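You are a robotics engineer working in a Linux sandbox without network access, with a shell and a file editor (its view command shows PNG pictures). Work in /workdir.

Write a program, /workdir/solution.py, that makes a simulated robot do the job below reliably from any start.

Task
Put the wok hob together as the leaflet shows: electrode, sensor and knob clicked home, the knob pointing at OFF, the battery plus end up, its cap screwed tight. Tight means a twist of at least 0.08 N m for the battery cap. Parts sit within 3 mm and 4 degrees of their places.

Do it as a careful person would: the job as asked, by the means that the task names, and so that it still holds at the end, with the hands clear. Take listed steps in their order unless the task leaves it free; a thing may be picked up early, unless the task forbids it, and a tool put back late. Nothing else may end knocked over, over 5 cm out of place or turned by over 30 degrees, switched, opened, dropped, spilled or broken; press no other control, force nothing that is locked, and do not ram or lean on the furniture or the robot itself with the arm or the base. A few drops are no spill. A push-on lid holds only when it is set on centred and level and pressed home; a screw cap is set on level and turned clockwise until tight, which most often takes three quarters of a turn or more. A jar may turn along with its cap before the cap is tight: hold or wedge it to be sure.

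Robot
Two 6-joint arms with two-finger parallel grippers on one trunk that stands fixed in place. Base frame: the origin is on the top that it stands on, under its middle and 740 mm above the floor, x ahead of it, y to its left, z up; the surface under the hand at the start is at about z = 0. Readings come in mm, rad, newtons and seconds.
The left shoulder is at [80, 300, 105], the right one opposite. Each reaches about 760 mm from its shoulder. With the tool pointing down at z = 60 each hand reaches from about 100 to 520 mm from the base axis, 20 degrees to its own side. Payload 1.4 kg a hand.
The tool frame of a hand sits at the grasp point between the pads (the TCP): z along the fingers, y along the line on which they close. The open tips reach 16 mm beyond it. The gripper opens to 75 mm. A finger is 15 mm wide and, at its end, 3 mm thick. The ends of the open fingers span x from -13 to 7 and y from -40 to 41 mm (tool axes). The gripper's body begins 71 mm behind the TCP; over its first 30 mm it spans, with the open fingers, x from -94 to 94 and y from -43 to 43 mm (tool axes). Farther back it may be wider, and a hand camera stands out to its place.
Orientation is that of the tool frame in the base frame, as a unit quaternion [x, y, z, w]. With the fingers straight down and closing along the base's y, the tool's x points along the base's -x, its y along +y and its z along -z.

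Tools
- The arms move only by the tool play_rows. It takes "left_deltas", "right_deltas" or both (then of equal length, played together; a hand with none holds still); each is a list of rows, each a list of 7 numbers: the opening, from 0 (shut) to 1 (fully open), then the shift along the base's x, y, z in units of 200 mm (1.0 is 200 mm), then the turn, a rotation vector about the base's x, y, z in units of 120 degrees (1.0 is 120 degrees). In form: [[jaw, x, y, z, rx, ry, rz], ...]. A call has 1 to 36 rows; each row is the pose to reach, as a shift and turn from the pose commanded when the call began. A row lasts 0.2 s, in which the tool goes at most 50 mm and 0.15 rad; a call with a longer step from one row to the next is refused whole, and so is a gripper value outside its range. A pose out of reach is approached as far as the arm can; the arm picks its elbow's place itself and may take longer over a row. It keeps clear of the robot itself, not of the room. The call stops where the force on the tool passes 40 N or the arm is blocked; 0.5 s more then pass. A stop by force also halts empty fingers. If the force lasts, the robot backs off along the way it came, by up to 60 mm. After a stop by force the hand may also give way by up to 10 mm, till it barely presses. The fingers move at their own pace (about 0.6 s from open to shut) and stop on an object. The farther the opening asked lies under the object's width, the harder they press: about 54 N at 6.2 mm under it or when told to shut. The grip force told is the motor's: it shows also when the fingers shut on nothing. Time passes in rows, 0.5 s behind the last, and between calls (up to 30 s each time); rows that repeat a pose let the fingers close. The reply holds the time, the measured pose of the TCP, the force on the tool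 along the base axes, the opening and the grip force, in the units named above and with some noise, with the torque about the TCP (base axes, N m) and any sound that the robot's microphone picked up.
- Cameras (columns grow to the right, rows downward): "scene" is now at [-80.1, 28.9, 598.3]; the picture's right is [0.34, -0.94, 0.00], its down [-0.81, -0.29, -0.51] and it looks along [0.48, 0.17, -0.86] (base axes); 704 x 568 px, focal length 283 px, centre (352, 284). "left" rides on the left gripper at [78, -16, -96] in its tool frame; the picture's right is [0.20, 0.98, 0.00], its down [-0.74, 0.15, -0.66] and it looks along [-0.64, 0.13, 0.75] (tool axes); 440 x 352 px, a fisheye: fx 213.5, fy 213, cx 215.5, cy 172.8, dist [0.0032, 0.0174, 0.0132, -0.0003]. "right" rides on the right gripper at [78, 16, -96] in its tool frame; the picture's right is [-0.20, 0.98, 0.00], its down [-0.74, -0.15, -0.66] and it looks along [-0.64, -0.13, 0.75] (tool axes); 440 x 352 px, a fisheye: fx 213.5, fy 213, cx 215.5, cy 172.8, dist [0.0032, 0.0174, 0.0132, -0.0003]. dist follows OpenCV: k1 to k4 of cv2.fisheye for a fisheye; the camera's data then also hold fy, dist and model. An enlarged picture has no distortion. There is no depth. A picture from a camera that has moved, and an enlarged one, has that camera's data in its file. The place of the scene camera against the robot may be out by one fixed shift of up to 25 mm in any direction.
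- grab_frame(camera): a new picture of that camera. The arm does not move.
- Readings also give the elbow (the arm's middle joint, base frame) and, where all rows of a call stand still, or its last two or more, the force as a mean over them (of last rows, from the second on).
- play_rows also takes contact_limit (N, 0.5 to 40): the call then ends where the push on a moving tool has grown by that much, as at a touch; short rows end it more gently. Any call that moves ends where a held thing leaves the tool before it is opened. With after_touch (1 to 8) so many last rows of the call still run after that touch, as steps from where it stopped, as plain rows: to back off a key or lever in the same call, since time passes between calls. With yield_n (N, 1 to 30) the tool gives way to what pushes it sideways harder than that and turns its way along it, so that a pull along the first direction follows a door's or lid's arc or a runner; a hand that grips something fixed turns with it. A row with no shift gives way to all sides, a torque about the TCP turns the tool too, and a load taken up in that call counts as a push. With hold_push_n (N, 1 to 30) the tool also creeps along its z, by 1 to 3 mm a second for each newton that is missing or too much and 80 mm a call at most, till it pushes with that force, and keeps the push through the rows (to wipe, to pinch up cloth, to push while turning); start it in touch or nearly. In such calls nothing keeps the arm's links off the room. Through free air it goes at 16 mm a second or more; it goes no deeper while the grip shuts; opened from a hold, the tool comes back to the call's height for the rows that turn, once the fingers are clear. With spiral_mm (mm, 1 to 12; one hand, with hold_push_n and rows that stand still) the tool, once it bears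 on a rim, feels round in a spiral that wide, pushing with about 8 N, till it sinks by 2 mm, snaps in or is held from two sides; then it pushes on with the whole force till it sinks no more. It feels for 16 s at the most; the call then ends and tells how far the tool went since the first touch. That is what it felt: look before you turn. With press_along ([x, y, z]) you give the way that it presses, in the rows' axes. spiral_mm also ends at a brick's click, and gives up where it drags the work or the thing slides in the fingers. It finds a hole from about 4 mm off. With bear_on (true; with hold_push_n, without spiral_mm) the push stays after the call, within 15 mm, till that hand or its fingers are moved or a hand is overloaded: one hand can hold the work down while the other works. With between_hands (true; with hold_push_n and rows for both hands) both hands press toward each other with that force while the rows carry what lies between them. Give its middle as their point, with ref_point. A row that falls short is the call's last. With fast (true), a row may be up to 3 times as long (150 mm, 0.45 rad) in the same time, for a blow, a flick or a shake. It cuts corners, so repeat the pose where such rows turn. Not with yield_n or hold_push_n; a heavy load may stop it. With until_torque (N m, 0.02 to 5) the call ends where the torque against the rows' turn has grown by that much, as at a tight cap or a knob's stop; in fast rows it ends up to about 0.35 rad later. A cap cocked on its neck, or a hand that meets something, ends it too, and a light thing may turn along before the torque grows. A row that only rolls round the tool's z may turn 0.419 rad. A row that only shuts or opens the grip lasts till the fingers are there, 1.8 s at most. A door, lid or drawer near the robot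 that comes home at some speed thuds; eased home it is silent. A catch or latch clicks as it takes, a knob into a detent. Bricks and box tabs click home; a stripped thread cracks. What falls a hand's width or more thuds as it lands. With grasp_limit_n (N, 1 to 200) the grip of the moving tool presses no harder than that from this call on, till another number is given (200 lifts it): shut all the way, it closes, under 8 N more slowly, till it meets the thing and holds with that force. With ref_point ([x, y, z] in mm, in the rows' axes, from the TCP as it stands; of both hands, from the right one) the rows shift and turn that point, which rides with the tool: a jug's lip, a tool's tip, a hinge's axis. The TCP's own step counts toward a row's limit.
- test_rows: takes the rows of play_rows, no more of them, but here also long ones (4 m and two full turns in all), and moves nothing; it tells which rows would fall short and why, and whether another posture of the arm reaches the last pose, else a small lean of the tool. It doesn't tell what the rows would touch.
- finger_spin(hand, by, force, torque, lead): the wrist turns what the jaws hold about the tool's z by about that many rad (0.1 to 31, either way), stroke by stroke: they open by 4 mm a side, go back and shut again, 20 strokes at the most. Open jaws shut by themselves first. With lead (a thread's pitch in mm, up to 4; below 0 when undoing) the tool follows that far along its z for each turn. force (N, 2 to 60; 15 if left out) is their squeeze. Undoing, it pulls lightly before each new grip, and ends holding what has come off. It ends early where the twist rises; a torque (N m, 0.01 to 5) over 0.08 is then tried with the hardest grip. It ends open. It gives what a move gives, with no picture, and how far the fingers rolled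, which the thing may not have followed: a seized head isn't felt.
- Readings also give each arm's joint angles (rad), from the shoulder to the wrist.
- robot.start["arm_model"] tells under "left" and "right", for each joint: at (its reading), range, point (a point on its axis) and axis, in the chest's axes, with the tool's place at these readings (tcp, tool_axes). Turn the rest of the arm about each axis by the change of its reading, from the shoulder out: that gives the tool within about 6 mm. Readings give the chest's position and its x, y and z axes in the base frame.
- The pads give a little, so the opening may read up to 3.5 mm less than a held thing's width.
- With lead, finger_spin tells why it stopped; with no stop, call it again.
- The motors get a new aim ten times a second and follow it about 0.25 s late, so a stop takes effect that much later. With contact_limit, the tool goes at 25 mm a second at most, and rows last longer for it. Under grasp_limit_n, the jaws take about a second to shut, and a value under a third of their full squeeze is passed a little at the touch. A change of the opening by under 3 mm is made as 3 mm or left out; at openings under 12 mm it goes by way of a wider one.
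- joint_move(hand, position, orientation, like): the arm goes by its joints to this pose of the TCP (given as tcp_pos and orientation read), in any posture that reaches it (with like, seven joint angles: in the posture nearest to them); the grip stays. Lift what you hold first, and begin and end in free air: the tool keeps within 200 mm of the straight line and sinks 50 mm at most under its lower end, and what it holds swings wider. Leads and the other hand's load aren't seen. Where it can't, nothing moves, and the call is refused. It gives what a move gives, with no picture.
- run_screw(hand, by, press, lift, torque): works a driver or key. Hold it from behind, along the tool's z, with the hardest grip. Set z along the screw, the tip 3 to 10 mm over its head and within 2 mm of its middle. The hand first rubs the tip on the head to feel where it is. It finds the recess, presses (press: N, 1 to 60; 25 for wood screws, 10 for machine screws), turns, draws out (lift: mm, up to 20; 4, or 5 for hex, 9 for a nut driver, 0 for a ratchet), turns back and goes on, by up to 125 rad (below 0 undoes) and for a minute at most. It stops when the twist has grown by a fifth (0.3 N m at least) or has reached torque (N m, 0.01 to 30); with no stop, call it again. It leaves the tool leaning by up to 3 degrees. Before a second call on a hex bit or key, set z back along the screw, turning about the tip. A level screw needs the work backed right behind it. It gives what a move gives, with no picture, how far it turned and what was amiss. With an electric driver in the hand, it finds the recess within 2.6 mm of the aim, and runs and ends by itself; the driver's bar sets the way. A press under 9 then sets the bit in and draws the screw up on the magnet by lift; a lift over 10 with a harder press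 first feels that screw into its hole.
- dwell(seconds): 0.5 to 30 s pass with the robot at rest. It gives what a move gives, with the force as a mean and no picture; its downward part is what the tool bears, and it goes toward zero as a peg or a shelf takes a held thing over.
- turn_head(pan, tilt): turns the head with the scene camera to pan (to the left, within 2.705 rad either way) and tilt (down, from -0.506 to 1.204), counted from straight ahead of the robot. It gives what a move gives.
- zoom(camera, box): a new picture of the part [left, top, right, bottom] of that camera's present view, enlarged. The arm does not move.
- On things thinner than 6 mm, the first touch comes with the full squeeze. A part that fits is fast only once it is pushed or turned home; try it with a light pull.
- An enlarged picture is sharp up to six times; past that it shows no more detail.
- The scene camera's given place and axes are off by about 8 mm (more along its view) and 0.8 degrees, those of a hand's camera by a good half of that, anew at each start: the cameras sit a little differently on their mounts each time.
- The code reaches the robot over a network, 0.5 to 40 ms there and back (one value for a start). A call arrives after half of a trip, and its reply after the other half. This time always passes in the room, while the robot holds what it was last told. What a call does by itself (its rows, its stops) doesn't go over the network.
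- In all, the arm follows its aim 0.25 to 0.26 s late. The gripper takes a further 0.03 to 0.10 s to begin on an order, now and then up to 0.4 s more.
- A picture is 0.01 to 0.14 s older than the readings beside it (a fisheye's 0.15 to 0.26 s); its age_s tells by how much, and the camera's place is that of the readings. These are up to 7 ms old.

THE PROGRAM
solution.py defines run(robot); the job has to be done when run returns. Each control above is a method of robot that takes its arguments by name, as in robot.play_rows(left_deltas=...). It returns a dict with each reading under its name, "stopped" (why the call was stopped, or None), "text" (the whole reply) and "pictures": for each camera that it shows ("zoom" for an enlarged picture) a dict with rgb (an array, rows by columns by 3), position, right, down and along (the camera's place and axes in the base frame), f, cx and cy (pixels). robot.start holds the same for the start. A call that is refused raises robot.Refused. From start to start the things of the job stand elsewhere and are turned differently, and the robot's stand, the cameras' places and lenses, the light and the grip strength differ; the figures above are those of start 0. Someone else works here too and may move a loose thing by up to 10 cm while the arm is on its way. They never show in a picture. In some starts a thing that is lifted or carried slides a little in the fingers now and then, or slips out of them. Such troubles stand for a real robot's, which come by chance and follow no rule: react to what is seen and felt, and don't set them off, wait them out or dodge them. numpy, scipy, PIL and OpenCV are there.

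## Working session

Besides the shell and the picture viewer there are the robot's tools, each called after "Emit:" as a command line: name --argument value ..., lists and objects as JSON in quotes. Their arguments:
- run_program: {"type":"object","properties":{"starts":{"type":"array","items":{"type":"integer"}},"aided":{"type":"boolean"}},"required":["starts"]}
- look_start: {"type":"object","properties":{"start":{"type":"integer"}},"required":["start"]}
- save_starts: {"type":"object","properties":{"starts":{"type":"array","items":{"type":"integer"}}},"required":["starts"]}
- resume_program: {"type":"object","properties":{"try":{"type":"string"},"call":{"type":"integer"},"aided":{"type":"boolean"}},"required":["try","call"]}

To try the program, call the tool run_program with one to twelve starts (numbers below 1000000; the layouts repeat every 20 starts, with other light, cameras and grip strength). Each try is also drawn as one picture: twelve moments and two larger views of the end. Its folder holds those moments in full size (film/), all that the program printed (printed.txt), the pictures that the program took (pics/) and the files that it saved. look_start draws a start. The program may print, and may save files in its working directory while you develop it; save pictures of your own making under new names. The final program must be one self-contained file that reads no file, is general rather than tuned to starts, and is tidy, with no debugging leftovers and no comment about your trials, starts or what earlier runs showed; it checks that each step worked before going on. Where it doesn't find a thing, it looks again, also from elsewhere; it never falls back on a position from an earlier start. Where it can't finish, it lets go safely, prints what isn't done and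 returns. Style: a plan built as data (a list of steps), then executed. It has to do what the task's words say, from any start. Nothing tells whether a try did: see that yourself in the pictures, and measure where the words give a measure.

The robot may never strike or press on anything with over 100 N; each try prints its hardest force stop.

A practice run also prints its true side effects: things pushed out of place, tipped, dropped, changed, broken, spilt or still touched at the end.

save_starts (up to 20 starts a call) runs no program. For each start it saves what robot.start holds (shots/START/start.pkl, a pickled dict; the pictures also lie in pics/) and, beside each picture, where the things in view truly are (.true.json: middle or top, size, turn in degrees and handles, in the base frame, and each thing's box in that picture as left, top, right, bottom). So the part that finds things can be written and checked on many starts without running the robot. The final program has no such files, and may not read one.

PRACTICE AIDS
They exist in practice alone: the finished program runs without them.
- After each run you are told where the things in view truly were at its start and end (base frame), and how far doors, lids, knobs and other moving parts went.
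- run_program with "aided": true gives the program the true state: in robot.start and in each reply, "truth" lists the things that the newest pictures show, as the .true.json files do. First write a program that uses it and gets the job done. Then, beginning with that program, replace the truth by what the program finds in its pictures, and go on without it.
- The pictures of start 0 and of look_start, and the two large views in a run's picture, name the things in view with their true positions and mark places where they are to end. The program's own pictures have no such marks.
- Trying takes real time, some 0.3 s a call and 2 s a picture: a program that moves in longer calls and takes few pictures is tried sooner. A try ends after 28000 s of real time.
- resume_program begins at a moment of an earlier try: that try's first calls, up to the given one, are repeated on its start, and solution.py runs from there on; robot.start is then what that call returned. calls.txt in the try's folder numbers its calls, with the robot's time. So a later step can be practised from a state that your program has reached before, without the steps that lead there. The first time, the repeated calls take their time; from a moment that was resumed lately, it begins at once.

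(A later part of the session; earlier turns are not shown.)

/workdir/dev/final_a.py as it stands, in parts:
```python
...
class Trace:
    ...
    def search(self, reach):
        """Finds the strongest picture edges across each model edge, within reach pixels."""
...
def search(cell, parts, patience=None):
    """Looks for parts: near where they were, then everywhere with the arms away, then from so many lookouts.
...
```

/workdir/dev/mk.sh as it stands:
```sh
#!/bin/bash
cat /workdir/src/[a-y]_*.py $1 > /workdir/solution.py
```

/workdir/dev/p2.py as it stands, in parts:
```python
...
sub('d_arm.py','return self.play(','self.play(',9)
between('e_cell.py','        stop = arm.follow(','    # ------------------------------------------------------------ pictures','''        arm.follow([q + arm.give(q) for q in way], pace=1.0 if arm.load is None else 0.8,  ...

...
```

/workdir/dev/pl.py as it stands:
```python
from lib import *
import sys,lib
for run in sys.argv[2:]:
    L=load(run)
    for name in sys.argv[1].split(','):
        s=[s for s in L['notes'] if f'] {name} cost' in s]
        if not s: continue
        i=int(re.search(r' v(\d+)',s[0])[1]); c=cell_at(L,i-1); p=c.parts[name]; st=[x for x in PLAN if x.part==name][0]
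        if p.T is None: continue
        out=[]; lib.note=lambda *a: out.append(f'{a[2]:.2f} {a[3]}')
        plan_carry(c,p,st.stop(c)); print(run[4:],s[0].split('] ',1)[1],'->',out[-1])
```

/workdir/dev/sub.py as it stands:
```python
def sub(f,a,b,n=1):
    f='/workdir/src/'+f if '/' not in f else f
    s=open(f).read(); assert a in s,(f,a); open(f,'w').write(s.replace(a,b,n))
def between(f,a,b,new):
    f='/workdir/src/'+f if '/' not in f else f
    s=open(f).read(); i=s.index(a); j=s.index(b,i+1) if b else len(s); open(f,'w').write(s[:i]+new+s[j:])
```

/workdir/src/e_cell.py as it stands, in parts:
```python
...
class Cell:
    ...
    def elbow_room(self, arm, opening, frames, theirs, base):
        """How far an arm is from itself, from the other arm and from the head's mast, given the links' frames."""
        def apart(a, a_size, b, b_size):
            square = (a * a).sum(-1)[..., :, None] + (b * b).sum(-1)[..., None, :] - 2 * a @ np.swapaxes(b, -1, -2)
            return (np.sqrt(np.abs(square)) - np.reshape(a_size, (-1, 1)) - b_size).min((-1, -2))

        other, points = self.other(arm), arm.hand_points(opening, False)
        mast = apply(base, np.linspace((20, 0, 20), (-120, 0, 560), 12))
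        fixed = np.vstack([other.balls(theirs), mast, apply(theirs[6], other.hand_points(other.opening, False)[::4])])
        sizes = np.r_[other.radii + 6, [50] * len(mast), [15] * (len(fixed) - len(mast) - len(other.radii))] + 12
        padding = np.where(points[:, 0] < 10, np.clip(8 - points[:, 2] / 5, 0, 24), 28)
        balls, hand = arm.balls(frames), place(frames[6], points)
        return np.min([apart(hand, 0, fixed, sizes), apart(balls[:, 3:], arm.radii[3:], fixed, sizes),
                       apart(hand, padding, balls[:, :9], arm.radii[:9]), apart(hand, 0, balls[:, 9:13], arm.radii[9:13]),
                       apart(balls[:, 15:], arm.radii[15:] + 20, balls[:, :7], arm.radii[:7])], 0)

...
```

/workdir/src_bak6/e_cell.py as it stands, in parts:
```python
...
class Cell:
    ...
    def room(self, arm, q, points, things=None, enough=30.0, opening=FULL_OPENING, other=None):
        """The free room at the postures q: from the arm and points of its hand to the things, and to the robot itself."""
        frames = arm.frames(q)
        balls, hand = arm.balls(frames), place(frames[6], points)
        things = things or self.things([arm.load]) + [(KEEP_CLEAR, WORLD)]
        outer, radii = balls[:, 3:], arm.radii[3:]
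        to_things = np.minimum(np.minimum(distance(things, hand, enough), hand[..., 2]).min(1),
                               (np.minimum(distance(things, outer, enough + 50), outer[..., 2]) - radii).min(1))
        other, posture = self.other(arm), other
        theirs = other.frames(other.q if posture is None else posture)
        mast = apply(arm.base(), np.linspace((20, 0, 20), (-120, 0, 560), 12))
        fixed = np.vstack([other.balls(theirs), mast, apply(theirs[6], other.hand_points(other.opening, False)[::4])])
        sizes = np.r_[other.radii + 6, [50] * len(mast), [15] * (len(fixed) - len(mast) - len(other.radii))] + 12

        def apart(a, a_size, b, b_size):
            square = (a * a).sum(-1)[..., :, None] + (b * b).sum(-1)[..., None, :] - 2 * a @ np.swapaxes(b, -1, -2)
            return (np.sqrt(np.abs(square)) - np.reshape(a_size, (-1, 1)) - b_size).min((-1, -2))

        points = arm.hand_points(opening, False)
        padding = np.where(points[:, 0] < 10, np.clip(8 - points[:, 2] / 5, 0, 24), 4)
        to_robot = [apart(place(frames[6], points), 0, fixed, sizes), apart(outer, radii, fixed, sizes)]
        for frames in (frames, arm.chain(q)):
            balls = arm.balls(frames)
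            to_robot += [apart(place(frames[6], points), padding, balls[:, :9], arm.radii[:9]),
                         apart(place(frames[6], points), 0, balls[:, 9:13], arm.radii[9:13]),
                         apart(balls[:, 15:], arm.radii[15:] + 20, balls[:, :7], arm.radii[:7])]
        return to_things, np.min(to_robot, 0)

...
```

```bash
cd /workdir/dev; python - <<'EOF'
from sub import *
sub('e_cell.py',"np.clip(8 - points[:, 2] / 5, 0, 24), 4)","np.clip(8 - points[:, 2] / 5, 0, 24), 28)")
EOF
grep -n "padding =" ../src/e_cell.py; P='electrode,sensor,crown,crown cover,collar,battery,knob,battery cap'
(timeout 570 python pl.py "$P" 024_start6{0..9} > /tmp/a.txt 2>&1 & timeout 570 python pl.py "$P" 024_start7{0,1} 025_start7{2,3,4,6,7,8,9} 025_start95 > /tmp/b.txt 2>&1; wait); python - <<'EOF'
import re
n=0
for l in open('/tmp/a.txt').readlines()+open('/tmp/b.txt').readlines():
    m=re.search(r'cost ([\d.]+|inf).*-> ([\d.]+|inf)',l); n+=1
    if not m or abs(float(m[1])-float(m[2]))>1: print(l.strip().replace('.0,',',').replace('.0]',']')[:260])
print(n)
EOF
```

```text
160:        padding = np.where(points[:, 0] < 10, np.clip(8 - points[:, 2] / 5, 0, 24), 28)
start64 knob cost 12.79 [('L', -15, 38, 1.9, [-235, -25, 0]), ('L', 7, 38, 1, '')] -> 16.84 [('L', -30, 38, 4.1, [-100, 200, 12]), ('L', 15, 38, 1.1, '')]
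start65 sensor cost 15.27 [('R', -68, 13, 1.5, [-138, -162, 18]), ('R', 68, 13, 1.2, '')] -> 16.76 [('R', -68, 13, 1.5, [-138, -162, 18]), ('R', 68, 13, 1.2, '')]
start65 knob cost 3.05 [('R', 30, 38, 1.3, '')] -> 6.68 [('L', -15, 38, 1.8, '')]
start66 sensor cost 14.05 [('R', 90, 13, 1.2, [-235, -318, 6]), ('R', 68, 13, 0.9, '')] -> 15.53 [('R', 30, 37, 2.9, [-13, -237, 18]), ('R', 68, 13, 1.2, '')]
start70 sensor cost 5.87 [('R', 75, 13, 1.1, '')] -> 15.11 [('R', 30, 37, 3.1, [-63, -187, 18]), ('R', 68, 13, 1.2, '')]
start73 knob cost 10.96 [('L', -20, 38, 1.6, [-235, -25, 0]), ('R', 15, 38, 1.1, '')] -> 12.33 [('L', -28, 38, 2.2, [-100, 200, 12]), ('L', 15, 38, 1.1, '')]
start77 sensor cost 16.45 [('R', -100, 13, 3.3, [25, -256, 18]), ('R', 75, 13, 0.9, '')] -> 18.04 [('R', -107, 13, 4.8, [25, -256, 18]), ('R', 75, 13, 0.9, '')]
start78 crown cover cost 17.64 [('R', -30, 42, 4.3, [-100, -175, 12]), ('L', 15, 42, 1.2, '')] -> 12.72 [('R', -31, 42, 2.6, [-100, -175, 12]), ('L', 15, 42, 1.2, '')]
start79 crown cover cost 3.58 [('L', 45, 42, 1.2, '')] -> 12.20 [('R', -3, 42, 2.5, [0, -200, 12]), ('R', 30, 42, 1.1, '')]
start79 battery cap cost 2.01 [('L', -7, 30, 0.6, '')] -> 10.93 [('L', -15, 30, 1.4, [-125, 200, 12]), ('L', 7, 30, 0.6, '')]
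159
```

```bash
cd /workdir/dev; ./mk.sh; python -m py_compile ../solution.py && rm -rf ../__pycache__; cp -r ../src ../src_bak7
```

```text
(no output)
```

Emit:
run_program --starts '[84,93,119,90,86,85,117,98,82,115]'

```text
start 84: the program ran to its end; ended at 781 s after 766 calls; force stops 0; side effects: none; picture: runs/026_start84/film.png
truly, at the start (base frame, mm): burner head middle [464.0, -75.0, 32.0], turned -90.0 degrees; flame ring middle [464.0, -208.0, 19.0], turned -90.0 degrees; ring cover middle [336.0, -208.0, 19.0], turned -90.0 degrees; inner flame crown middle [361.0, -67.0, 23.0], turned -78.0 degrees; inner flame cover middle [277.0, -86.0, 20.0], turned -111.0 degrees; wok stand middle [420.0, 385.0, 49.0], turned -90.0 degrees; knob collar middle [342.0, 539.0, 13.0], turned -131.0 degrees; hob battery middle [176.0, -262.0, 25.0], turned 139.0 degrees; spark electrode middle [184.0, -114.0, 6.0], turned -117.0 degrees; flame sensor middle [222.0, -150.0, 18.0], turned 5.0 degrees; hob knob middle [162.0, 293.0, 13.0], turned 20.0 degrees; battery cap middle [177.0, 433.0, 13.0], turned -96.0 degrees; orange t-shirt middle [368.0, -378.0, 36.0], its own corners (two of the hem, then the upper outer ends) [[372.0, -457.0, 5.0], [364.0, -385.0, 5.0], [466.0, -329.0, 5.0], [291.0, -433.0, 5.0]], the middle of its top edge [391.0, -294.0, 9.0], 21% lying open; washing basket middle [377.0, -381.0, 40.0], turned 0.0 degrees; wok hob case middle [372.0, 130.0, 53.0], turned -90.0 degrees; wok hob work board middle [372.0, 130.0, 13.0], turned -90.0 degrees
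truly, at the end (base frame, mm): burner head middle [406.0, 130.0, 100.0], turned -82.0 degrees; flame ring middle [406.0, 129.0, 105.0], turned -19.0 degrees; ring cover middle [402.0, 127.0, 118.0], turned -73.0 degrees; inner flame crown middle [361.0, -67.0, 23.0], turned -78.0 degrees; inner flame cover middle [277.0, -86.0, 20.0], turned -111.0 degrees; wok stand middle [420.0, 385.0, 49.0], turned -90.0 degrees; knob collar middle [342.0, 540.0, 13.0], turned -131.0 degrees; hob battery middle [176.0, -262.0, 25.0], turned 139.0 degrees; spark electrode middle [361.0, 174.0, 97.0], turned 112.0 degrees; flame sensor middle [361.0, 86.0, 98.0], turned -101.0 degrees; hob knob middle [162.0, 293.0, 13.0], turned 20.0 degrees; battery cap middle [177.0, 433.0, 13.0], turned -96.0 degrees; orange t-shirt middle [368.0, -378.0, 36.0], its own corners (two of the hem, then the upper outer ends) [[372.0, -457.0, 5.0], [364.0, -385.0, 5.0], [466.0, -329.0, 5.0], [291.0, -433.0, 5.0]], the middle of its top edge [391.0, -294.0, 9.0], 21% lying open; washing basket middle [377.0, -381.0, 40.0], turned 0.0 degrees; gas rail leaflet middle [641.0, 365.0, 133.0], turned -90.0 degrees; wok hob case middle [372.0, 130.0, 53.0], turned -90.0 degrees
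ring cover: the left arm was halted: stopped in row 6 (left hand): the held thing left the tool; the commanded pose is now the measured one
ring cover: the ring cover is not to be found
ring cover: the ring cover is not to be found
Not done: ring cover, crown, crown cover, collar, battery, knob, battery cap, wok stand

start 93: the program ran to its end; ended at 820 s after 847 calls; force stops 0; side effects: none; picture: runs/026_start93/film.png
truly, at the start (base frame, mm): burner head middle [464.0, -75.0, 32.0], turned -90.0 degrees; flame ring middle [464.0, -208.0, 19.0], turned -90.0 degrees; ring cover middle [336.0, -208.0, 19.0], turned -90.0 degrees; inner flame crown middle [369.0, -40.0, 23.0], turned 75.0 degrees; inner flame cover middle [257.0, -67.0, 20.0], turned -162.0 degrees; wok stand middle [408.0, 401.0, 49.0], turned -179.0 degrees; knob collar middle [262.0, 390.0, 17.0], turned -90.0 degrees; hob battery middle [188.0, -274.0, 25.0], turned 158.0 degrees; spark electrode middle [206.0, -130.0, 6.0], turned -24.0 degrees; flame sensor middle [182.0, -191.0, 7.0], turned -61.0 degrees; hob knob middle [186.0, 274.0, 13.0], turned 53.0 degrees; battery cap middle [197.0, 440.0, 13.0], turned -167.0 degrees; orange t-shirt middle [368.0, -378.0, 36.0], its own corners (two of the hem, then the upper outer ends) [[372.0, -457.0, 5.0], [364.0, -385.0, 5.0], [466.0, -329.0, 5.0], [291.0, -433.0, 5.0]], the middle of its top edge [391.0, -294.0, 9.0], 21% lying open; washing basket middle [377.0, -381.0, 40.0], turned 0.0 degrees; wok hob case middle [372.0, 130.0, 53.0], turned -90.0 degrees; wok hob work board middle [372.0, 130.0, 13.0], turned -90.0 degrees
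truly, at the end (base frame, mm): burner head middle [407.0, 130.0, 100.0], turned -82.0 degrees; flame ring middle [408.0, 130.0, 105.0], turned -12.0 degrees; ring cover middle [408.0, 130.0, 113.0], turned -97.0 degrees; inner flame crown middle [407.0, 130.0, 121.0], turned 128.0 degrees; inner flame cover middle [408.0, 130.0, 133.0], turned -134.0 degrees; wok stand middle [408.0, 401.0, 49.0], turned -179.0 degrees; knob collar middle [272.0, 55.0, 77.0], turned -176.0 degrees; hob battery middle [272.0, 204.0, 67.0], turned -178.0 degrees; spark electrode middle [361.0, 174.0, 97.0], turned -169.0 degrees; flame sensor middle [361.0, 86.0, 98.0], turned -58.0 degrees; hob knob middle [128.0, 281.0, 13.0], turned 48.0 degrees; battery cap middle [197.0, 440.0, 13.0], turned -167.0 degrees; orange t-shirt middle [368.0, -378.0, 36.0], its own corners (two of the hem, then the upper outer ends) [[372.0, -457.0, 5.0], [364.0, -385.0, 5.0], [466.0, -329.0, 5.0], [291.0, -433.0, 5.0]], the middle of its top edge [391.0, -294.0, 9.0], 21% lying open; washing basket middle [377.0, -381.0, 40.0], turned 0.0 degrees; gas rail leaflet middle [641.0, 365.0, 133.0], turned -90.0 degrees; wok hob case middle [372.0, 130.0, 53.0], turned -90.0 degrees
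truly, parts that move: light switch rocker turns from -7 (shut) to 7 (open) degrees: 7 at the start, 7 to 7 on the way, 7 at the end
ring cover: the left arm was halted: stopped in row 7 (left hand): the held thing left the tool; the commanded pose is now the measured one
ring cover: the left arm was halted: stopped in row 7 (left hand): the held thing left the tool; the commanded pose is now the measured one
knob: the knob is not where it was
knob: no hold brings the knob to its seat
knob: no hold brings the knob to its seat
knob: no hold brings the knob to its seat
knob: no hold brings the knob to its seat
knob: no hold brings the knob to its seat
knob: no hold brings the knob to its seat
knob: no hold brings the knob to its seat
knob: no hold brings the knob to its seat
knob: no hold brings the knob to its seat
knob: no hold brings the knob to its seat
knob: no hold brings the knob to its seat
Not done: knob, battery cap, wok stand

start 119: the program ran to its end; ended at 1123 s after 1241 calls; force stops 0; side effects: none; picture: runs/026_start119/film.png
truly, at the start (base frame, mm): burner head middle [451.0, -170.0, 32.0], turned -180.0 degrees; flame ring middle [464.0, -308.0, 19.0], turned -90.0 degrees; ring cover middle [336.0, -308.0, 19.0], turned -90.0 degrees; inner flame crown middle [352.0, -170.0, 23.0], turned -90.0 degrees; inner flame cover middle [184.0, -305.0, 8.0], turned -9.0 degrees; wok stand middle [420.0, 285.0, 49.0], turned -90.0 degrees; knob collar middle [262.0, 290.0, 17.0], turned -90.0 degrees; spark electrode middle [231.0, -194.0, 18.0], turned 97.0 degrees; flame sensor middle [160.0, -222.0, 7.0], turned 161.0 degrees; hob knob middle [262.0, 210.0, 25.0], turned -65.0 degrees; battery cap middle [182.0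, 336.0, 13.0], turned 168.0 degrees; orange t-shirt middle [368.0, -478.0, 36.0], its own corners (two of the hem, then the upper outer ends) [[372.0, -557.0, 5.0], [364.0, -485.0, 5.0], [466.0, -429.0, 5.0], [291.0, -533.0, 5.0]], the middle of its top edge [391.0, -394.0, 9.0], 21% lying open; washing basket middle [377.0, -481.0, 40.0], turned 0.0 degrees; gas rail leaflet middle [641.0, 265.0, 133.0], turned -90.0 degrees; wok hob leaflet middle [649.0, -237.0, 133.0], turned -91.0 degrees; wok hob case middle [372.0, 30.0, 53.0], turned -90.0 degrees
truly, at the end (base frame, mm): burner head middle [407.0, 30.0, 100.0], turned -153.0 degrees; flame ring middle [407.0, 30.0, 105.0], turned -45.0 degrees; ring cover middle [407.0, 30.0, 113.0], turned -8.0 degrees; inner flame crown middle [407.0, 30.0, 121.0], turned -65.0 degrees; inner flame cover middle [408.0, 30.0, 133.0], turned -117.0 degrees; wok stand middle [409.0, 29.0, 109.0], turned -90.0 degrees; knob collar middle [272.0, -44.0, 77.0], turned -171.0 degrees; hob battery middle [272.0, 105.0, 67.0], turned -53.0 degrees; spark electrode middle [361.0, 74.0, 97.0], turned 77.0 degrees; flame sensor middle [361.0, -14.0, 98.0], turned -99.0 degrees; hob knob middle [272.0, -45.0, 95.0], turned -90.0 degrees; battery cap middle [272.0, 105.0, 85.0], turned 149.0 degrees; orange t-shirt middle [368.0, -478.0, 36.0], its own corners (two of the hem, then the upper outer ends) [[372.0, -557.0, 5.0], [364.0, -485.0, 5.0], [466.0, -429.0, 5.0], [291.0, -533.0, 5.0]], the middle of its top edge [391.0, -394.0, 9.0], 21% lying open; washing basket middle [377.0, -481.0, 40.0], turned 0.0 degrees; checked tea towel middle [405.0, 570.0, 21.0], its own corners [[261.0, 570.0, 1.0], [417.0, 506.0, 1.0], [503.0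, 634.0, 1.0], [368.0, 613.0, 4.0]], 22% lying open; gas rail leaflet middle [641.0, 265.0, 133.0], turned -90.0 degrees
battery: the battery keeps sliding in the fingers
The hob is assembled.

start 90: the program ran to its end; ended at 961 s after 993 calls; force stops 0; side effects: none; picture: runs/026_start90/film.png
truly, at the start (base frame, mm): burner head middle [464.0, -175.0, 32.0], turned -90.0 degrees; flame ring middle [464.0, -308.0, 19.0], turned -90.0 degrees; ring cover middle [321.0, -286.0, 19.0], turned -6.0 degrees; inner flame crown middle [204.0, -127.0, 12.0], turned -180.0 degrees; inner flame cover middle [167.0, -335.0, 8.0], turned -3.0 degrees; wok stand middle [420.0, 285.0, 49.0], turned -90.0 degrees; knob collar middle [280.0, 316.0, 17.0], turned -17.0 degrees; hob battery middle [247.0, -335.0, 37.0], turned -90.0 degrees; spark electrode middle [278.0, -159.0, 18.0], turned -116.0 degrees; flame sensor middle [183.0, -234.0, 7.0], turned -166.0 degrees; hob knob middle [204.0, 187.0, 20.0], turned -88.0 degrees; battery cap middle [252.0, 458.0, 13.0], turned -50.0 degrees; orange t-shirt middle [368.0, -478.0, 36.0], its own corners (two of the hem, then the upper outer ends) [[372.0, -557.0, 5.0], [364.0, -485.0, 5.0], [466.0, -429.0, 5.0], [291.0, -533.0, 5.0]], the middle of its top edge [391.0, -394.0, 9.0], 21% lying open; washing basket middle [377.0, -481.0, 40.0], turned 0.0 degrees; gas rail leaflet middle [641.0, 265.0, 133.0], turned -90.0 degrees; wok hob case middle [372.0, 30.0, 53.0], turned -90.0 degrees
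truly, at the end (base frame, mm): burner head middle [407.0, 30.0, 100.0], turned -61.0 degrees; flame ring middle [407.0, 30.0, 105.0], turned -29.0 degrees; ring cover middle [406.0, 30.0, 113.0], turned 73.0 degrees; inner flame crown middle [407.0, 30.0, 121.0], turned -148.0 degrees; inner flame cover middle [406.0, 30.0, 133.0], turned -118.0 degrees; wok stand middle [407.0, 29.0, 109.0], turned -90.0 degrees; knob collar middle [272.0, -45.0, 77.0], turned -105.0 degrees; spark electrode middle [361.0, 74.0, 97.0], turned 80.0 degrees; flame sensor middle [361.0, -14.0, 98.0], turned -47.0 degrees; hob knob middle [272.0, -45.0, 95.0], turned -90.0 degrees; battery cap middle [272.0, 105.0, 85.0], turned -161.0 degrees; orange t-shirt middle [368.0, -478.0, 36.0], its own corners (two of the hem, then the upper outer ends) [[372.0, -557.0, 5.0], [364.0, -485.0, 5.0], [466.0, -429.0, 5.0], [291.0, -533.0, 5.0]], the middle of its top edge [391.0, -394.0, 9.0], 21% lying open; washing basket middle [377.0, -481.0, 40.0], turned 0.0 degrees; checked tea towel middle [405.0, 570.0, 21.0], its own corners [[261.0, 570.0, 1.0], [417.0, 506.0, 1.0], [503.0, 634.0, 1.0], [368.0, 613.0, 4.0]], 22% lying open; gas rail leaflet middle [641.0, 265.0, 133.0], turned -90.0 degrees
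knob: the knob is not where it was
The hob is assembled.

start 86: the program ran to its end; ended at 1146 s after 1175 calls; force stops 0; side effects: none; picture: runs/026_start86/film.png
truly, at the start (base frame, mm): burner head middle [464.0, -75.0, 32.0], turned -90.0 degrees; flame ring middle [464.0, -208.0, 19.0], turned -90.0 degrees; ring cover middle [336.0, -208.0, 19.0], turned -90.0 degrees; inner flame crown middle [337.0, -72.0, 23.0], turned 93.0 degrees; inner flame cover middle [166.0, -89.0, 8.0], turned 84.0 degrees; wok stand middle [420.0, 385.0, 49.0], turned -90.0 degrees; knob collar middle [262.0, 390.0, 17.0], turned -90.0 degrees; hob battery middle [165.0, -269.0, 25.0], turned -116.0 degrees; spark electrode middle [233.0, -84.0, 18.0], turned -126.0 degrees; flame sensor middle [185.0, -220.0, 7.0], turned -156.0 degrees; hob knob middle [181.0, 286.0, 13.0], turned -39.0 degrees; battery cap middle [254.0, 560.0, 15.0], turned 173.0 degrees; orange t-shirt middle [368.0, -378.0, 36.0], its own corners (two of the hem, then the upper outer ends) [[372.0, -457.0, 5.0], [364.0, -385.0, 5.0], [466.0, -329.0, 5.0], [291.0, -433.0, 5.0]], the middle of its top edge [391.0, -294.0, 9.0], 21% lying open; washing basket middle [377.0, -381.0, 40.0], turned 0.0 degrees; wok hob case middle [372.0, 130.0, 53.0], turned -90.0 degrees; wok hob work board middle [372.0, 130.0, 13.0], turned -90.0 degrees
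truly, at the end (base frame, mm): burner head middle [407.0, 130.0, 100.0], turned -80.0 degrees; flame ring middle [407.0, 129.0, 105.0], turned -22.0 degrees; ring cover middle [406.0, 131.0, 113.0], turned -70.0 degrees; inner flame crown middle [407.0, 130.0, 121.0], turned 90.0 degrees; inner flame cover middle [407.0, 129.0, 133.0], turned 135.0 degrees; wok stand middle [409.0, 131.0, 109.0], turned -179.0 degrees; knob collar middle [271.0, 55.0, 77.0], turned 176.0 degrees; spark electrode middle [361.0, 174.0, 97.0], turned -89.0 degrees; flame sensor middle [361.0, 86.0, 98.0], turned -112.0 degrees; hob knob middle [272.0, 55.0, 95.0], turned -90.0 degrees; battery cap middle [272.0, 205.0, 85.0], turned 33.0 degrees; orange t-shirt middle [368.0, -378.0, 36.0], its own corners (two of the hem, then the upper outer ends) [[372.0, -457.0, 5.0], [364.0, -385.0, 5.0], [466.0, -329.0, 5.0], [291.0, -433.0, 5.0]], the middle of its top edge [391.0, -294.0, 9.0], 21% lying open; washing basket middle [377.0, -381.0, 40.0], turned 0.0 degrees; wok hob case middle [372.0, 130.0, 53.0], turned -90.0 degrees; gas rail leaflet middle [641.0, 365.0, 133.0], turned -90.0 degrees; light switch rocker middle [735.0, -400.0, 583.0], turned to 7.0 degrees (shut -7.0, open 7.0)
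truly, parts that move: light switch rocker turns from -7 (shut) to 7 (open) degrees: 7 at the start, 7 to 7 on the way, 7 at the end
The hob is assembled.

start 85: the program ran to its end; ended at 962 s after 995 calls; force stops 0; side effects: none; picture: runs/026_start85/film.png
truly, at the start (base frame, mm): burner head middle [456.0, -65.0, 32.0], turned -169.0 degrees; flame ring middle [464.0, -208.0, 19.0], turned -90.0 degrees; ring cover middle [337.0, -188.0, 19.0], turned -86.0 degrees; inner flame crown middle [362.0, -89.0, 23.0], turned -95.0 degrees; inner flame cover middle [195.0, -221.0, 8.0], turned -5.0 degrees; wok stand middle [410.0, 406.0, 49.0], turned 14.0 degrees; knob collar middle [262.0, 390.0, 17.0], turned -90.0 degrees; hob battery middle [247.0, -235.0, 37.0], turned -90.0 degrees; spark electrode middle [267.0, -54.0, 18.0], turned 131.0 degrees; flame sensor middle [201.0, -174.0, 6.0], turned 177.0 degrees; hob knob middle [186.0, 258.0, 13.0], turned -63.0 degrees; battery cap middle [196.0, 507.0, 13.0], turned 47.0 degrees; orange t-shirt middle [368.0, -378.0, 36.0], its own corners (two of the hem, then the upper outer ends) [[372.0, -457.0, 5.0], [364.0, -385.0, 5.0], [466.0, -329.0, 5.0], [291.0, -433.0, 5.0]], the middle of its top edge [391.0, -294.0, 9.0], 21% lying open; washing basket middle [377.0, -381.0, 40.0], turned 0.0 degrees; wok hob case middle [372.0, 130.0, 53.0], turned -90.0 degrees; wok hob work board middle [372.0, 130.0, 13.0], turned -90.0 degrees
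truly, at the end (base frame, mm): burner head middle [406.0, 130.0, 100.0], turned -165.0 degrees; flame ring middle [406.0, 131.0, 105.0], turned -20.0 degrees; ring cover middle [406.0, 131.0, 113.0], turned -73.0 degrees; inner flame crown middle [406.0, 130.0, 121.0], turned -128.0 degrees; inner flame cover middle [406.0, 130.0, 133.0], turned -12.0 degrees; wok stand middle [406.0, 130.0, 109.0], turned -90.0 degrees; knob collar middle [272.0, 55.0, 77.0], turned -171.0 degrees; hob battery middle [271.0, 205.0, 67.0], turned -25.0 degrees; spark electrode middle [361.0, 174.0, 97.0], turned 132.0 degrees; flame sensor middle [361.0, 86.0, 98.0], turned 39.0 degrees; hob knob middle [272.0, 55.0, 95.0], turned -90.0 degrees; battery cap middle [272.0, 205.0, 85.0], turned -110.0 degrees; orange t-shirt middle [368.0, -378.0, 36.0], its own corners (two of the hem, then the upper outer ends) [[372.0, -457.0, 5.0], [364.0, -385.0, 5.0], [466.0, -329.0, 5.0], [291.0, -433.0, 5.0]], the middle of its top edge [391.0, -294.0, 9.0], 21% lying open; washing basket middle [377.0, -381.0, 40.0], turned 0.0 degrees; light switch rocker middle [735.0, -400.0, 583.0], turned to 7.0 degrees (shut -7.0, open 7.0); wok hob case middle [372.0, 130.0, 53.0], turned -90.0 degrees
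truly, parts that move: light switch rocker turns from -7 (shut) to 7 (open) degrees: 7 at the start, 7 to 7 on the way, 7 at the end
The hob is assembled.

start 117: the program ran to its end; ended at 944 s after 1024 calls; force stops 0; side effects: none; picture: runs/026_start117/film.png
truly, at the start (base frame, mm): burner head middle [464.0, -175.0, 32.0], turned -90.0 degrees; flame ring middle [464.0, -308.0, 19.0], turned -90.0 degrees; ring cover middle [336.0, -308.0, 19.0], turned -90.0 degrees; inner flame crown middle [368.0, -164.0, 23.0], turned -161.0 degrees; inner flame cover middle [234.0, -137.0, 20.0], turned -8.0 degrees; wok stand middle [420.0, 285.0, 49.0], turned -90.0 degrees; knob collar middle [276.0, 302.0, 17.0], turned -81.0 degrees; hob battery middle [195.0, -375.0, 25.0], turned 68.0 degrees; spark electrode middle [173.0, -235.0, 6.0], turned -167.0 degrees; flame sensor middle [159.0, -286.0, 7.0], turned -40.0 degrees; hob knob middle [157.0, 156.0, 13.0], turned 66.0 degrees; battery cap middle [188.0, 399.0, 13.0], turned 1.0 degrees; orange t-shirt middle [368.0, -478.0, 36.0], its own corners (two of the hem, then the upper outer ends) [[372.0, -557.0, 5.0], [364.0, -485.0, 5.0], [466.0, -429.0, 5.0], [291.0, -533.0, 5.0]], the middle of its top edge [391.0, -394.0, 9.0], 21% lying open; washing basket middle [377.0, -481.0, 40.0], turned 0.0 degrees; gas rail leaflet middle [641.0, 265.0, 133.0], turned -90.0 degrees; wok hob leaflet middle [651.0, -191.0, 133.0], turned -91.0 degrees
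truly, at the end (base frame, mm): burner head middle [407.0, 30.0, 100.0], turned -58.0 degrees; flame ring middle [407.0, 30.0, 105.0], turned -37.0 degrees; ring cover middle [407.0, 30.0, 113.0], turned -26.0 degrees; inner flame crown middle [406.0, 29.0, 121.0], turned -144.0 degrees; inner flame cover middle [406.0, 29.0, 133.0], turned -56.0 degrees; wok stand middle [409.0, 30.0, 109.0], turned -90.0 degrees; knob collar middle [272.0, -45.0, 77.0], turned -169.0 degrees; spark electrode middle [361.0, 74.0, 97.0], turned 170.0 degrees; flame sensor middle [361.0, -14.0, 98.0], turned 174.0 degrees; hob knob middle [272.0, -45.0, 95.0], turned -90.0 degrees; battery cap middle [272.0, 105.0, 85.0], turned -131.0 degrees; orange t-shirt middle [368.0, -478.0, 36.0], its own corners (two of the hem, then the upper outer ends) [[372.0, -557.0, 5.0], [364.0, -485.0, 5.0], [466.0, -429.0, 5.0], [291.0, -533.0, 5.0]], the middle of its top edge [391.0, -394.0, 9.0], 21% lying open; washing basket middle [377.0, -481.0, 40.0], turned 0.0 degrees; checked tea towel middle [405.0, 570.0, 21.0], its own corners [[261.0, 570.0, 1.0], [417.0, 506.0, 1.0], [503.0, 634.0, 1.0], [368.0, 613.0, 4.0]], 22% lying open; gas rail leaflet middle [641.0, 265.0, 133.0], turned -90.0 degrees; light switch rocker middle [735.0, -500.0, 583.0], turned to 7.0 degrees (shut -7.0, open 7.0)
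truly, parts that move: light switch rocker turns from -7 (shut) to 7 (open) degrees: 7 at the start, 7 to 7 on the way, 7 at the end
The hob is assembled.

start 98: the program ran to its end; ended at 970 s after 1023 calls; force stops 0; side effects: none; picture: runs/026_start98/film.png
truly, at the start (base frame, mm): burner head middle [464.0, -75.0, 32.0], turned -90.0 degrees; flame ring middle [464.0, -208.0, 19.0], turned -90.0 degrees; ring cover middle [336.0, -208.0, 19.0], turned -90.0 degrees; inner flame crown middle [305.0, -114.0, 23.0], turned 149.0 degrees; inner flame cover middle [154.0, -257.0, 8.0], turned 27.0 degrees; wok stand middle [420.0, 385.0, 49.0], turned -90.0 degrees; knob collar middle [262.0, 390.0, 17.0], turned -90.0 degrees; hob battery middle [209.0, -236.0, 25.0], turned -65.0 degrees; spark electrode middle [205.0, -99.0, 6.0], turned -19.0 degrees; flame sensor middle [153.0, -157.0, 7.0], turned -68.0 degrees; hob knob middle [158.0, 235.0, 13.0], turned 45.0 degrees; battery cap middle [196.0, 473.0, 13.0], turned 45.0 degrees; orange t-shirt middle [368.0, -378.0, 36.0], its own corners (two of the hem, then the upper outer ends) [[372.0, -457.0, 5.0], [364.0, -385.0, 5.0], [466.0, -329.0, 5.0], [291.0, -433.0, 5.0]], the middle of its top edge [391.0, -294.0, 9.0], 21% lying open; washing basket middle [377.0, -381.0, 40.0], turned 0.0 degrees; wok hob case middle [372.0, 130.0, 53.0], turned -90.0 degrees; wok hob work board middle [372.0, 130.0, 13.0], turned -90.0 degrees
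truly, at the end (base frame, mm): burner head middle [407.0, 130.0, 100.0], turned -73.0 degrees; flame ring middle [407.0, 129.0, 105.0], turned -14.0 degrees; ring cover middle [406.0, 130.0, 113.0], turned -68.0 degrees; inner flame crown middle [407.0, 129.0, 121.0], turned -165.0 degrees; inner flame cover middle [407.0, 129.0, 133.0], turned -71.0 degrees; wok stand middle [407.0, 130.0, 109.0], turned -180.0 degrees; knob collar middle [272.0, 55.0, 77.0], turned 178.0 degrees; hob battery middle [271.0, 205.0, 67.0], turned 13.0 degrees; spark electrode middle [361.0, 174.0, 97.0], turned 42.0 degrees; flame sensor middle [361.0, 86.0, 98.0], turned -77.0 degrees; hob knob middle [272.0, 55.0, 95.0], turned -91.0 degrees; battery cap middle [272.0, 205.0, 85.0], turned 12.0 degrees; orange t-shirt middle [368.0, -378.0, 36.0], its own corners (two of the hem, then the upper outer ends) [[372.0, -457.0, 5.0], [364.0, -385.0, 5.0], [466.0, -329.0, 5.0], [291.0, -433.0, 5.0]], the middle of its top edge [391.0, -294.0, 9.0], 21% lying open; washing basket middle [377.0, -381.0, 40.0], turned 0.0 degrees; gas rail leaflet middle [641.0, 365.0, 133.0], turned -90.0 degrees; wok hob case middle [372.0, 130.0, 53.0], turned -90.0 degrees
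knob: the knob is not where it was
The hob is assembled.

start 82: the program ran to its end; ended at 922 s after 968 calls; force stops 0; side effects: none; picture: runs/026_start82/film.png
truly, at the start (base frame, mm): burner head middle [464.0, -125.0, 32.0], turned -90.0 degrees; flame ring middle [464.0, -258.0, 19.0], turned -90.0 degrees; ring cover middle [336.0, -258.0, 19.0], turned -90.0 degrees; inner flame crown middle [363.0, -160.0, 23.0], turned 21.0 degrees; inner flame cover middle [151.0, -257.0, 8.0], turned 7.0 degrees; wok stand middle [418.0, 444.0, 49.0], turned -180.0 degrees; knob collar middle [262.0, 340.0, 17.0], turned -90.0 degrees; hob battery middle [247.0, -285.0, 37.0], turned -90.0 degrees; spark electrode middle [279.0, -178.0, 18.0], turned -180.0 degrees; flame sensor middle [220.0, -196.0, 18.0], turned -175.0 degrees; hob knob middle [220.0, 270.0, 25.0], turned 2.0 degrees; battery cap middle [199.0, 384.0, 13.0], turned 165.0 degrees; orange t-shirt middle [368.0, -428.0, 36.0], its own corners (two of the hem, then the upper outer ends) [[372.0, -507.0, 5.0], [364.0, -435.0, 5.0], [466.0, -379.0, 5.0], [291.0, -483.0, 5.0]], the middle of its top edge [391.0, -344.0, 9.0], 21% lying open; washing basket middle [377.0, -431.0, 40.0], turned 0.0 degrees; wok hob case middle [372.0, 80.0, 53.0], turned -90.0 degrees; gas rail leaflet middle [641.0, 315.0, 133.0], turned -90.0 degrees
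truly, at the end (base frame, mm): burner head middle [407.0, 80.0, 100.0], turned -58.0 degrees; flame ring middle [407.0, 80.0, 105.0], turned -22.0 degrees; ring cover middle [407.0, 78.0, 113.0], turned -14.0 degrees; inner flame crown middle [407.0, 80.0, 121.0], turned -16.0 degrees; inner flame cover middle [406.0, 80.0, 133.0], turned 98.0 degrees; wok stand middle [408.0, 80.0, 109.0], turned 90.0 degrees; knob collar middle [271.0, 5.0, 77.0], turned 164.0 degrees; hob battery middle [272.0, 155.0, 67.0], turned 9.0 degrees; spark electrode middle [361.0, 124.0, 97.0], turned 63.0 degrees; flame sensor middle [361.0, 36.0, 98.0], turned 84.0 degrees; hob knob middle [272.0, 5.0, 95.0], turned -90.0 degrees; battery cap middle [272.0, 155.0, 85.0], turned 158.0 degrees; orange t-shirt middle [368.0, -428.0, 36.0], its own corners (two of the hem, then the upper outer ends) [[372.0, -507.0, 5.0], [364.0, -435.0, 5.0], [466.0, -379.0, 5.0], [291.0, -483.0, 5.0]], the middle of its top edge [391.0, -344.0, 9.0], 21% lying open; washing basket middle [377.0, -431.0, 40.0], turned 0.0 degrees; gas rail leaflet middle [641.0, 315.0, 133.0], turned -90.0 degrees; wok hob leaflet middle [645.0, -196.0, 133.0], turned -90.0 degrees
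The hob is assembled.

start 115: the program ran to its end; ended at 900 s after 959 calls; force stops 0; side effects: none; picture: runs/026_start115/film.png
truly, at the start (base frame, mm): burner head middle [464.0, -225.0, 32.0], turned -90.0 degrees; flame ring middle [464.0, -358.0, 19.0], turned -90.0 degrees; ring cover middle [336.0, -358.0, 19.0], turned -90.0 degrees; inner flame crown middle [187.0, -177.0, 11.0], turned 70.0 degrees; inner flame cover middle [161.0, -264.0, 8.0], turned -31.0 degrees; wok stand middle [433.0, 282.0, 49.0], turned -94.0 degrees; knob collar middle [280.0, 255.0, 17.0], turned 120.0 degrees; spark electrode middle [278.0, -269.0, 18.0], turned -178.0 degrees; flame sensor middle [201.0, -331.0, 7.0], turned 62.0 degrees; hob knob middle [163.0, 184.0, 13.0], turned 14.0 degrees; battery cap middle [224.0, 340.0, 25.0], turned -103.0 degrees; wok hob leaflet middle [641.0, -255.0, 133.0], turned -90.0 degrees; checked tea towel middle [405.0, 520.0, 21.0], its own corners [[261.0, 520.0, 1.0], [417.0, 456.0, 1.0], [503.0, 584.0, 1.0], [368.0, 563.0, 4.0]], 22% lying open; orange t-shirt middle [368.0, -528.0, 36.0], its own corners (two of the hem, then the upper outer ends) [[372.0, -607.0, 5.0], [364.0, -535.0, 5.0], [466.0, -479.0, 5.0], [291.0, -583.0, 5.0]], the middle of its top edge [391.0, -444.0, 9.0], 21% lying open; gas rail leaflet middle [641.0, 215.0, 133.0], turned -90.0 degrees; washing basket middle [377.0, -531.0, 40.0], turned 0.0 degrees
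truly, at the end (base frame, mm): burner head middle [407.0, -20.0, 100.0], turned -63.0 degrees; flame ring middle [406.0, -19.0, 105.0], turned -31.0 degrees; ring cover middle [408.0, -20.0, 113.0], turned -23.0 degrees; inner flame crown middle [407.0, -19.0, 121.0], turned 96.0 degrees; inner flame cover middle [407.0, -19.0, 133.0], turned -88.0 degrees; wok stand middle [408.0, -20.0, 109.0], turned -180.0 degrees; knob collar middle [272.0, -95.0, 77.0], turned 39.0 degrees; hob battery middle [272.0, 55.0, 67.0], turned 124.0 degrees; spark electrode middle [361.0, 24.0, 97.0], turned 81.0 degrees; flame sensor middle [361.0, -64.0, 98.0], turned -77.0 degrees; hob knob middle [272.0, -95.0, 95.0], turned -90.0 degrees; battery cap middle [272.0, 55.0, 85.0], turned 162.0 degrees; orange t-shirt middle [368.0, -528.0, 36.0], its own corners (two of the hem, then the upper outer ends) [[372.0, -607.0, 5.0], [364.0, -535.0, 5.0], [466.0, -479.0, 5.0], [291.0, -583.0, 5.0]], the middle of its top edge [391.0, -444.0, 9.0], 21% lying open; checked tea towel middle [405.0, 520.0, 21.0], its own corners [[261.0, 520.0, 1.0], [417.0, 456.0, 1.0], [503.0, 584.0, 1.0], [368.0, 563.0, 4.0]], 22% lying open; washing basket middle [377.0, -531.0, 40.0], turned 0.0 degrees
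The hob is assembled.
```

```bash
cd /workdir; ls; ls src dev; wc -l src/*.py; ls runs | tail -15
```

```text
dev
lay.py
pics
runs
shots
solution.py
src
src_bak1
src_bak2
src_bak3
src_bak4
src_bak5
src_bak6
src_bak7
start0
dev:
a1.py
a3.py
armfit.py
bias.pkl
calls.py
chk.py
cols.pkl
cs.py
cs2.py
cs3.py
d28.py
e1.py
e10.py
e11.py
e12.py
e13.py
e2.py
e3.py
e4.py
e5.py
e6.py
e7.py
e8.py
e9.py
fin.sh
final_a.py
fl.py
hl.py
hob.pkl
hobfit.py
kin0.py
lib.py
lv.py
mk.sh
mont.py
n.sh
nr.py
o1
o2
obs.pkl
off.py
p1.py
p2.py
partfit.py
pl.py
q1.py
q2.py
q3.py
q4.py
q5.py
q6.py
q7.py
q8.py
re1.py
re2.py
refit.py
rt.py
sh.py
sh2.py
side.py
sub.py
t1.py
t10.py
t11.py
t12.py
t13.py
t14.py
t2.py
t3.py
t4.py
t5.py
t6.py
t7.py
t8.py
t9.py

src:
a_geom.py
b_shapes.py
c_vision.py
d_arm.py
e_cell.py
f_parts.py
g_look.py
g_search.py
h_plan.py
i_work.py
j_main.py
y_dev.py
   247 src/a_geom.py
    72 src/b_shapes.py
   233 src/c_vision.py
   290 src/d_arm.py
   357 src/e_cell.py
   143 src/f_parts.py
    93 src/g_look.py
   269 src/g_search.py
   219 src/h_plan.py
   362 src/i_work.py
    68 src/j_main.py
    54 src/y_dev.py
  2407 total
025_start79
025_start80
025_start95
025_start97
025_start99
026_start115
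026_start117
026_start119
026_start82
026_start84
026_start85
026_start86
026_start90
026_start93
026_start98
```

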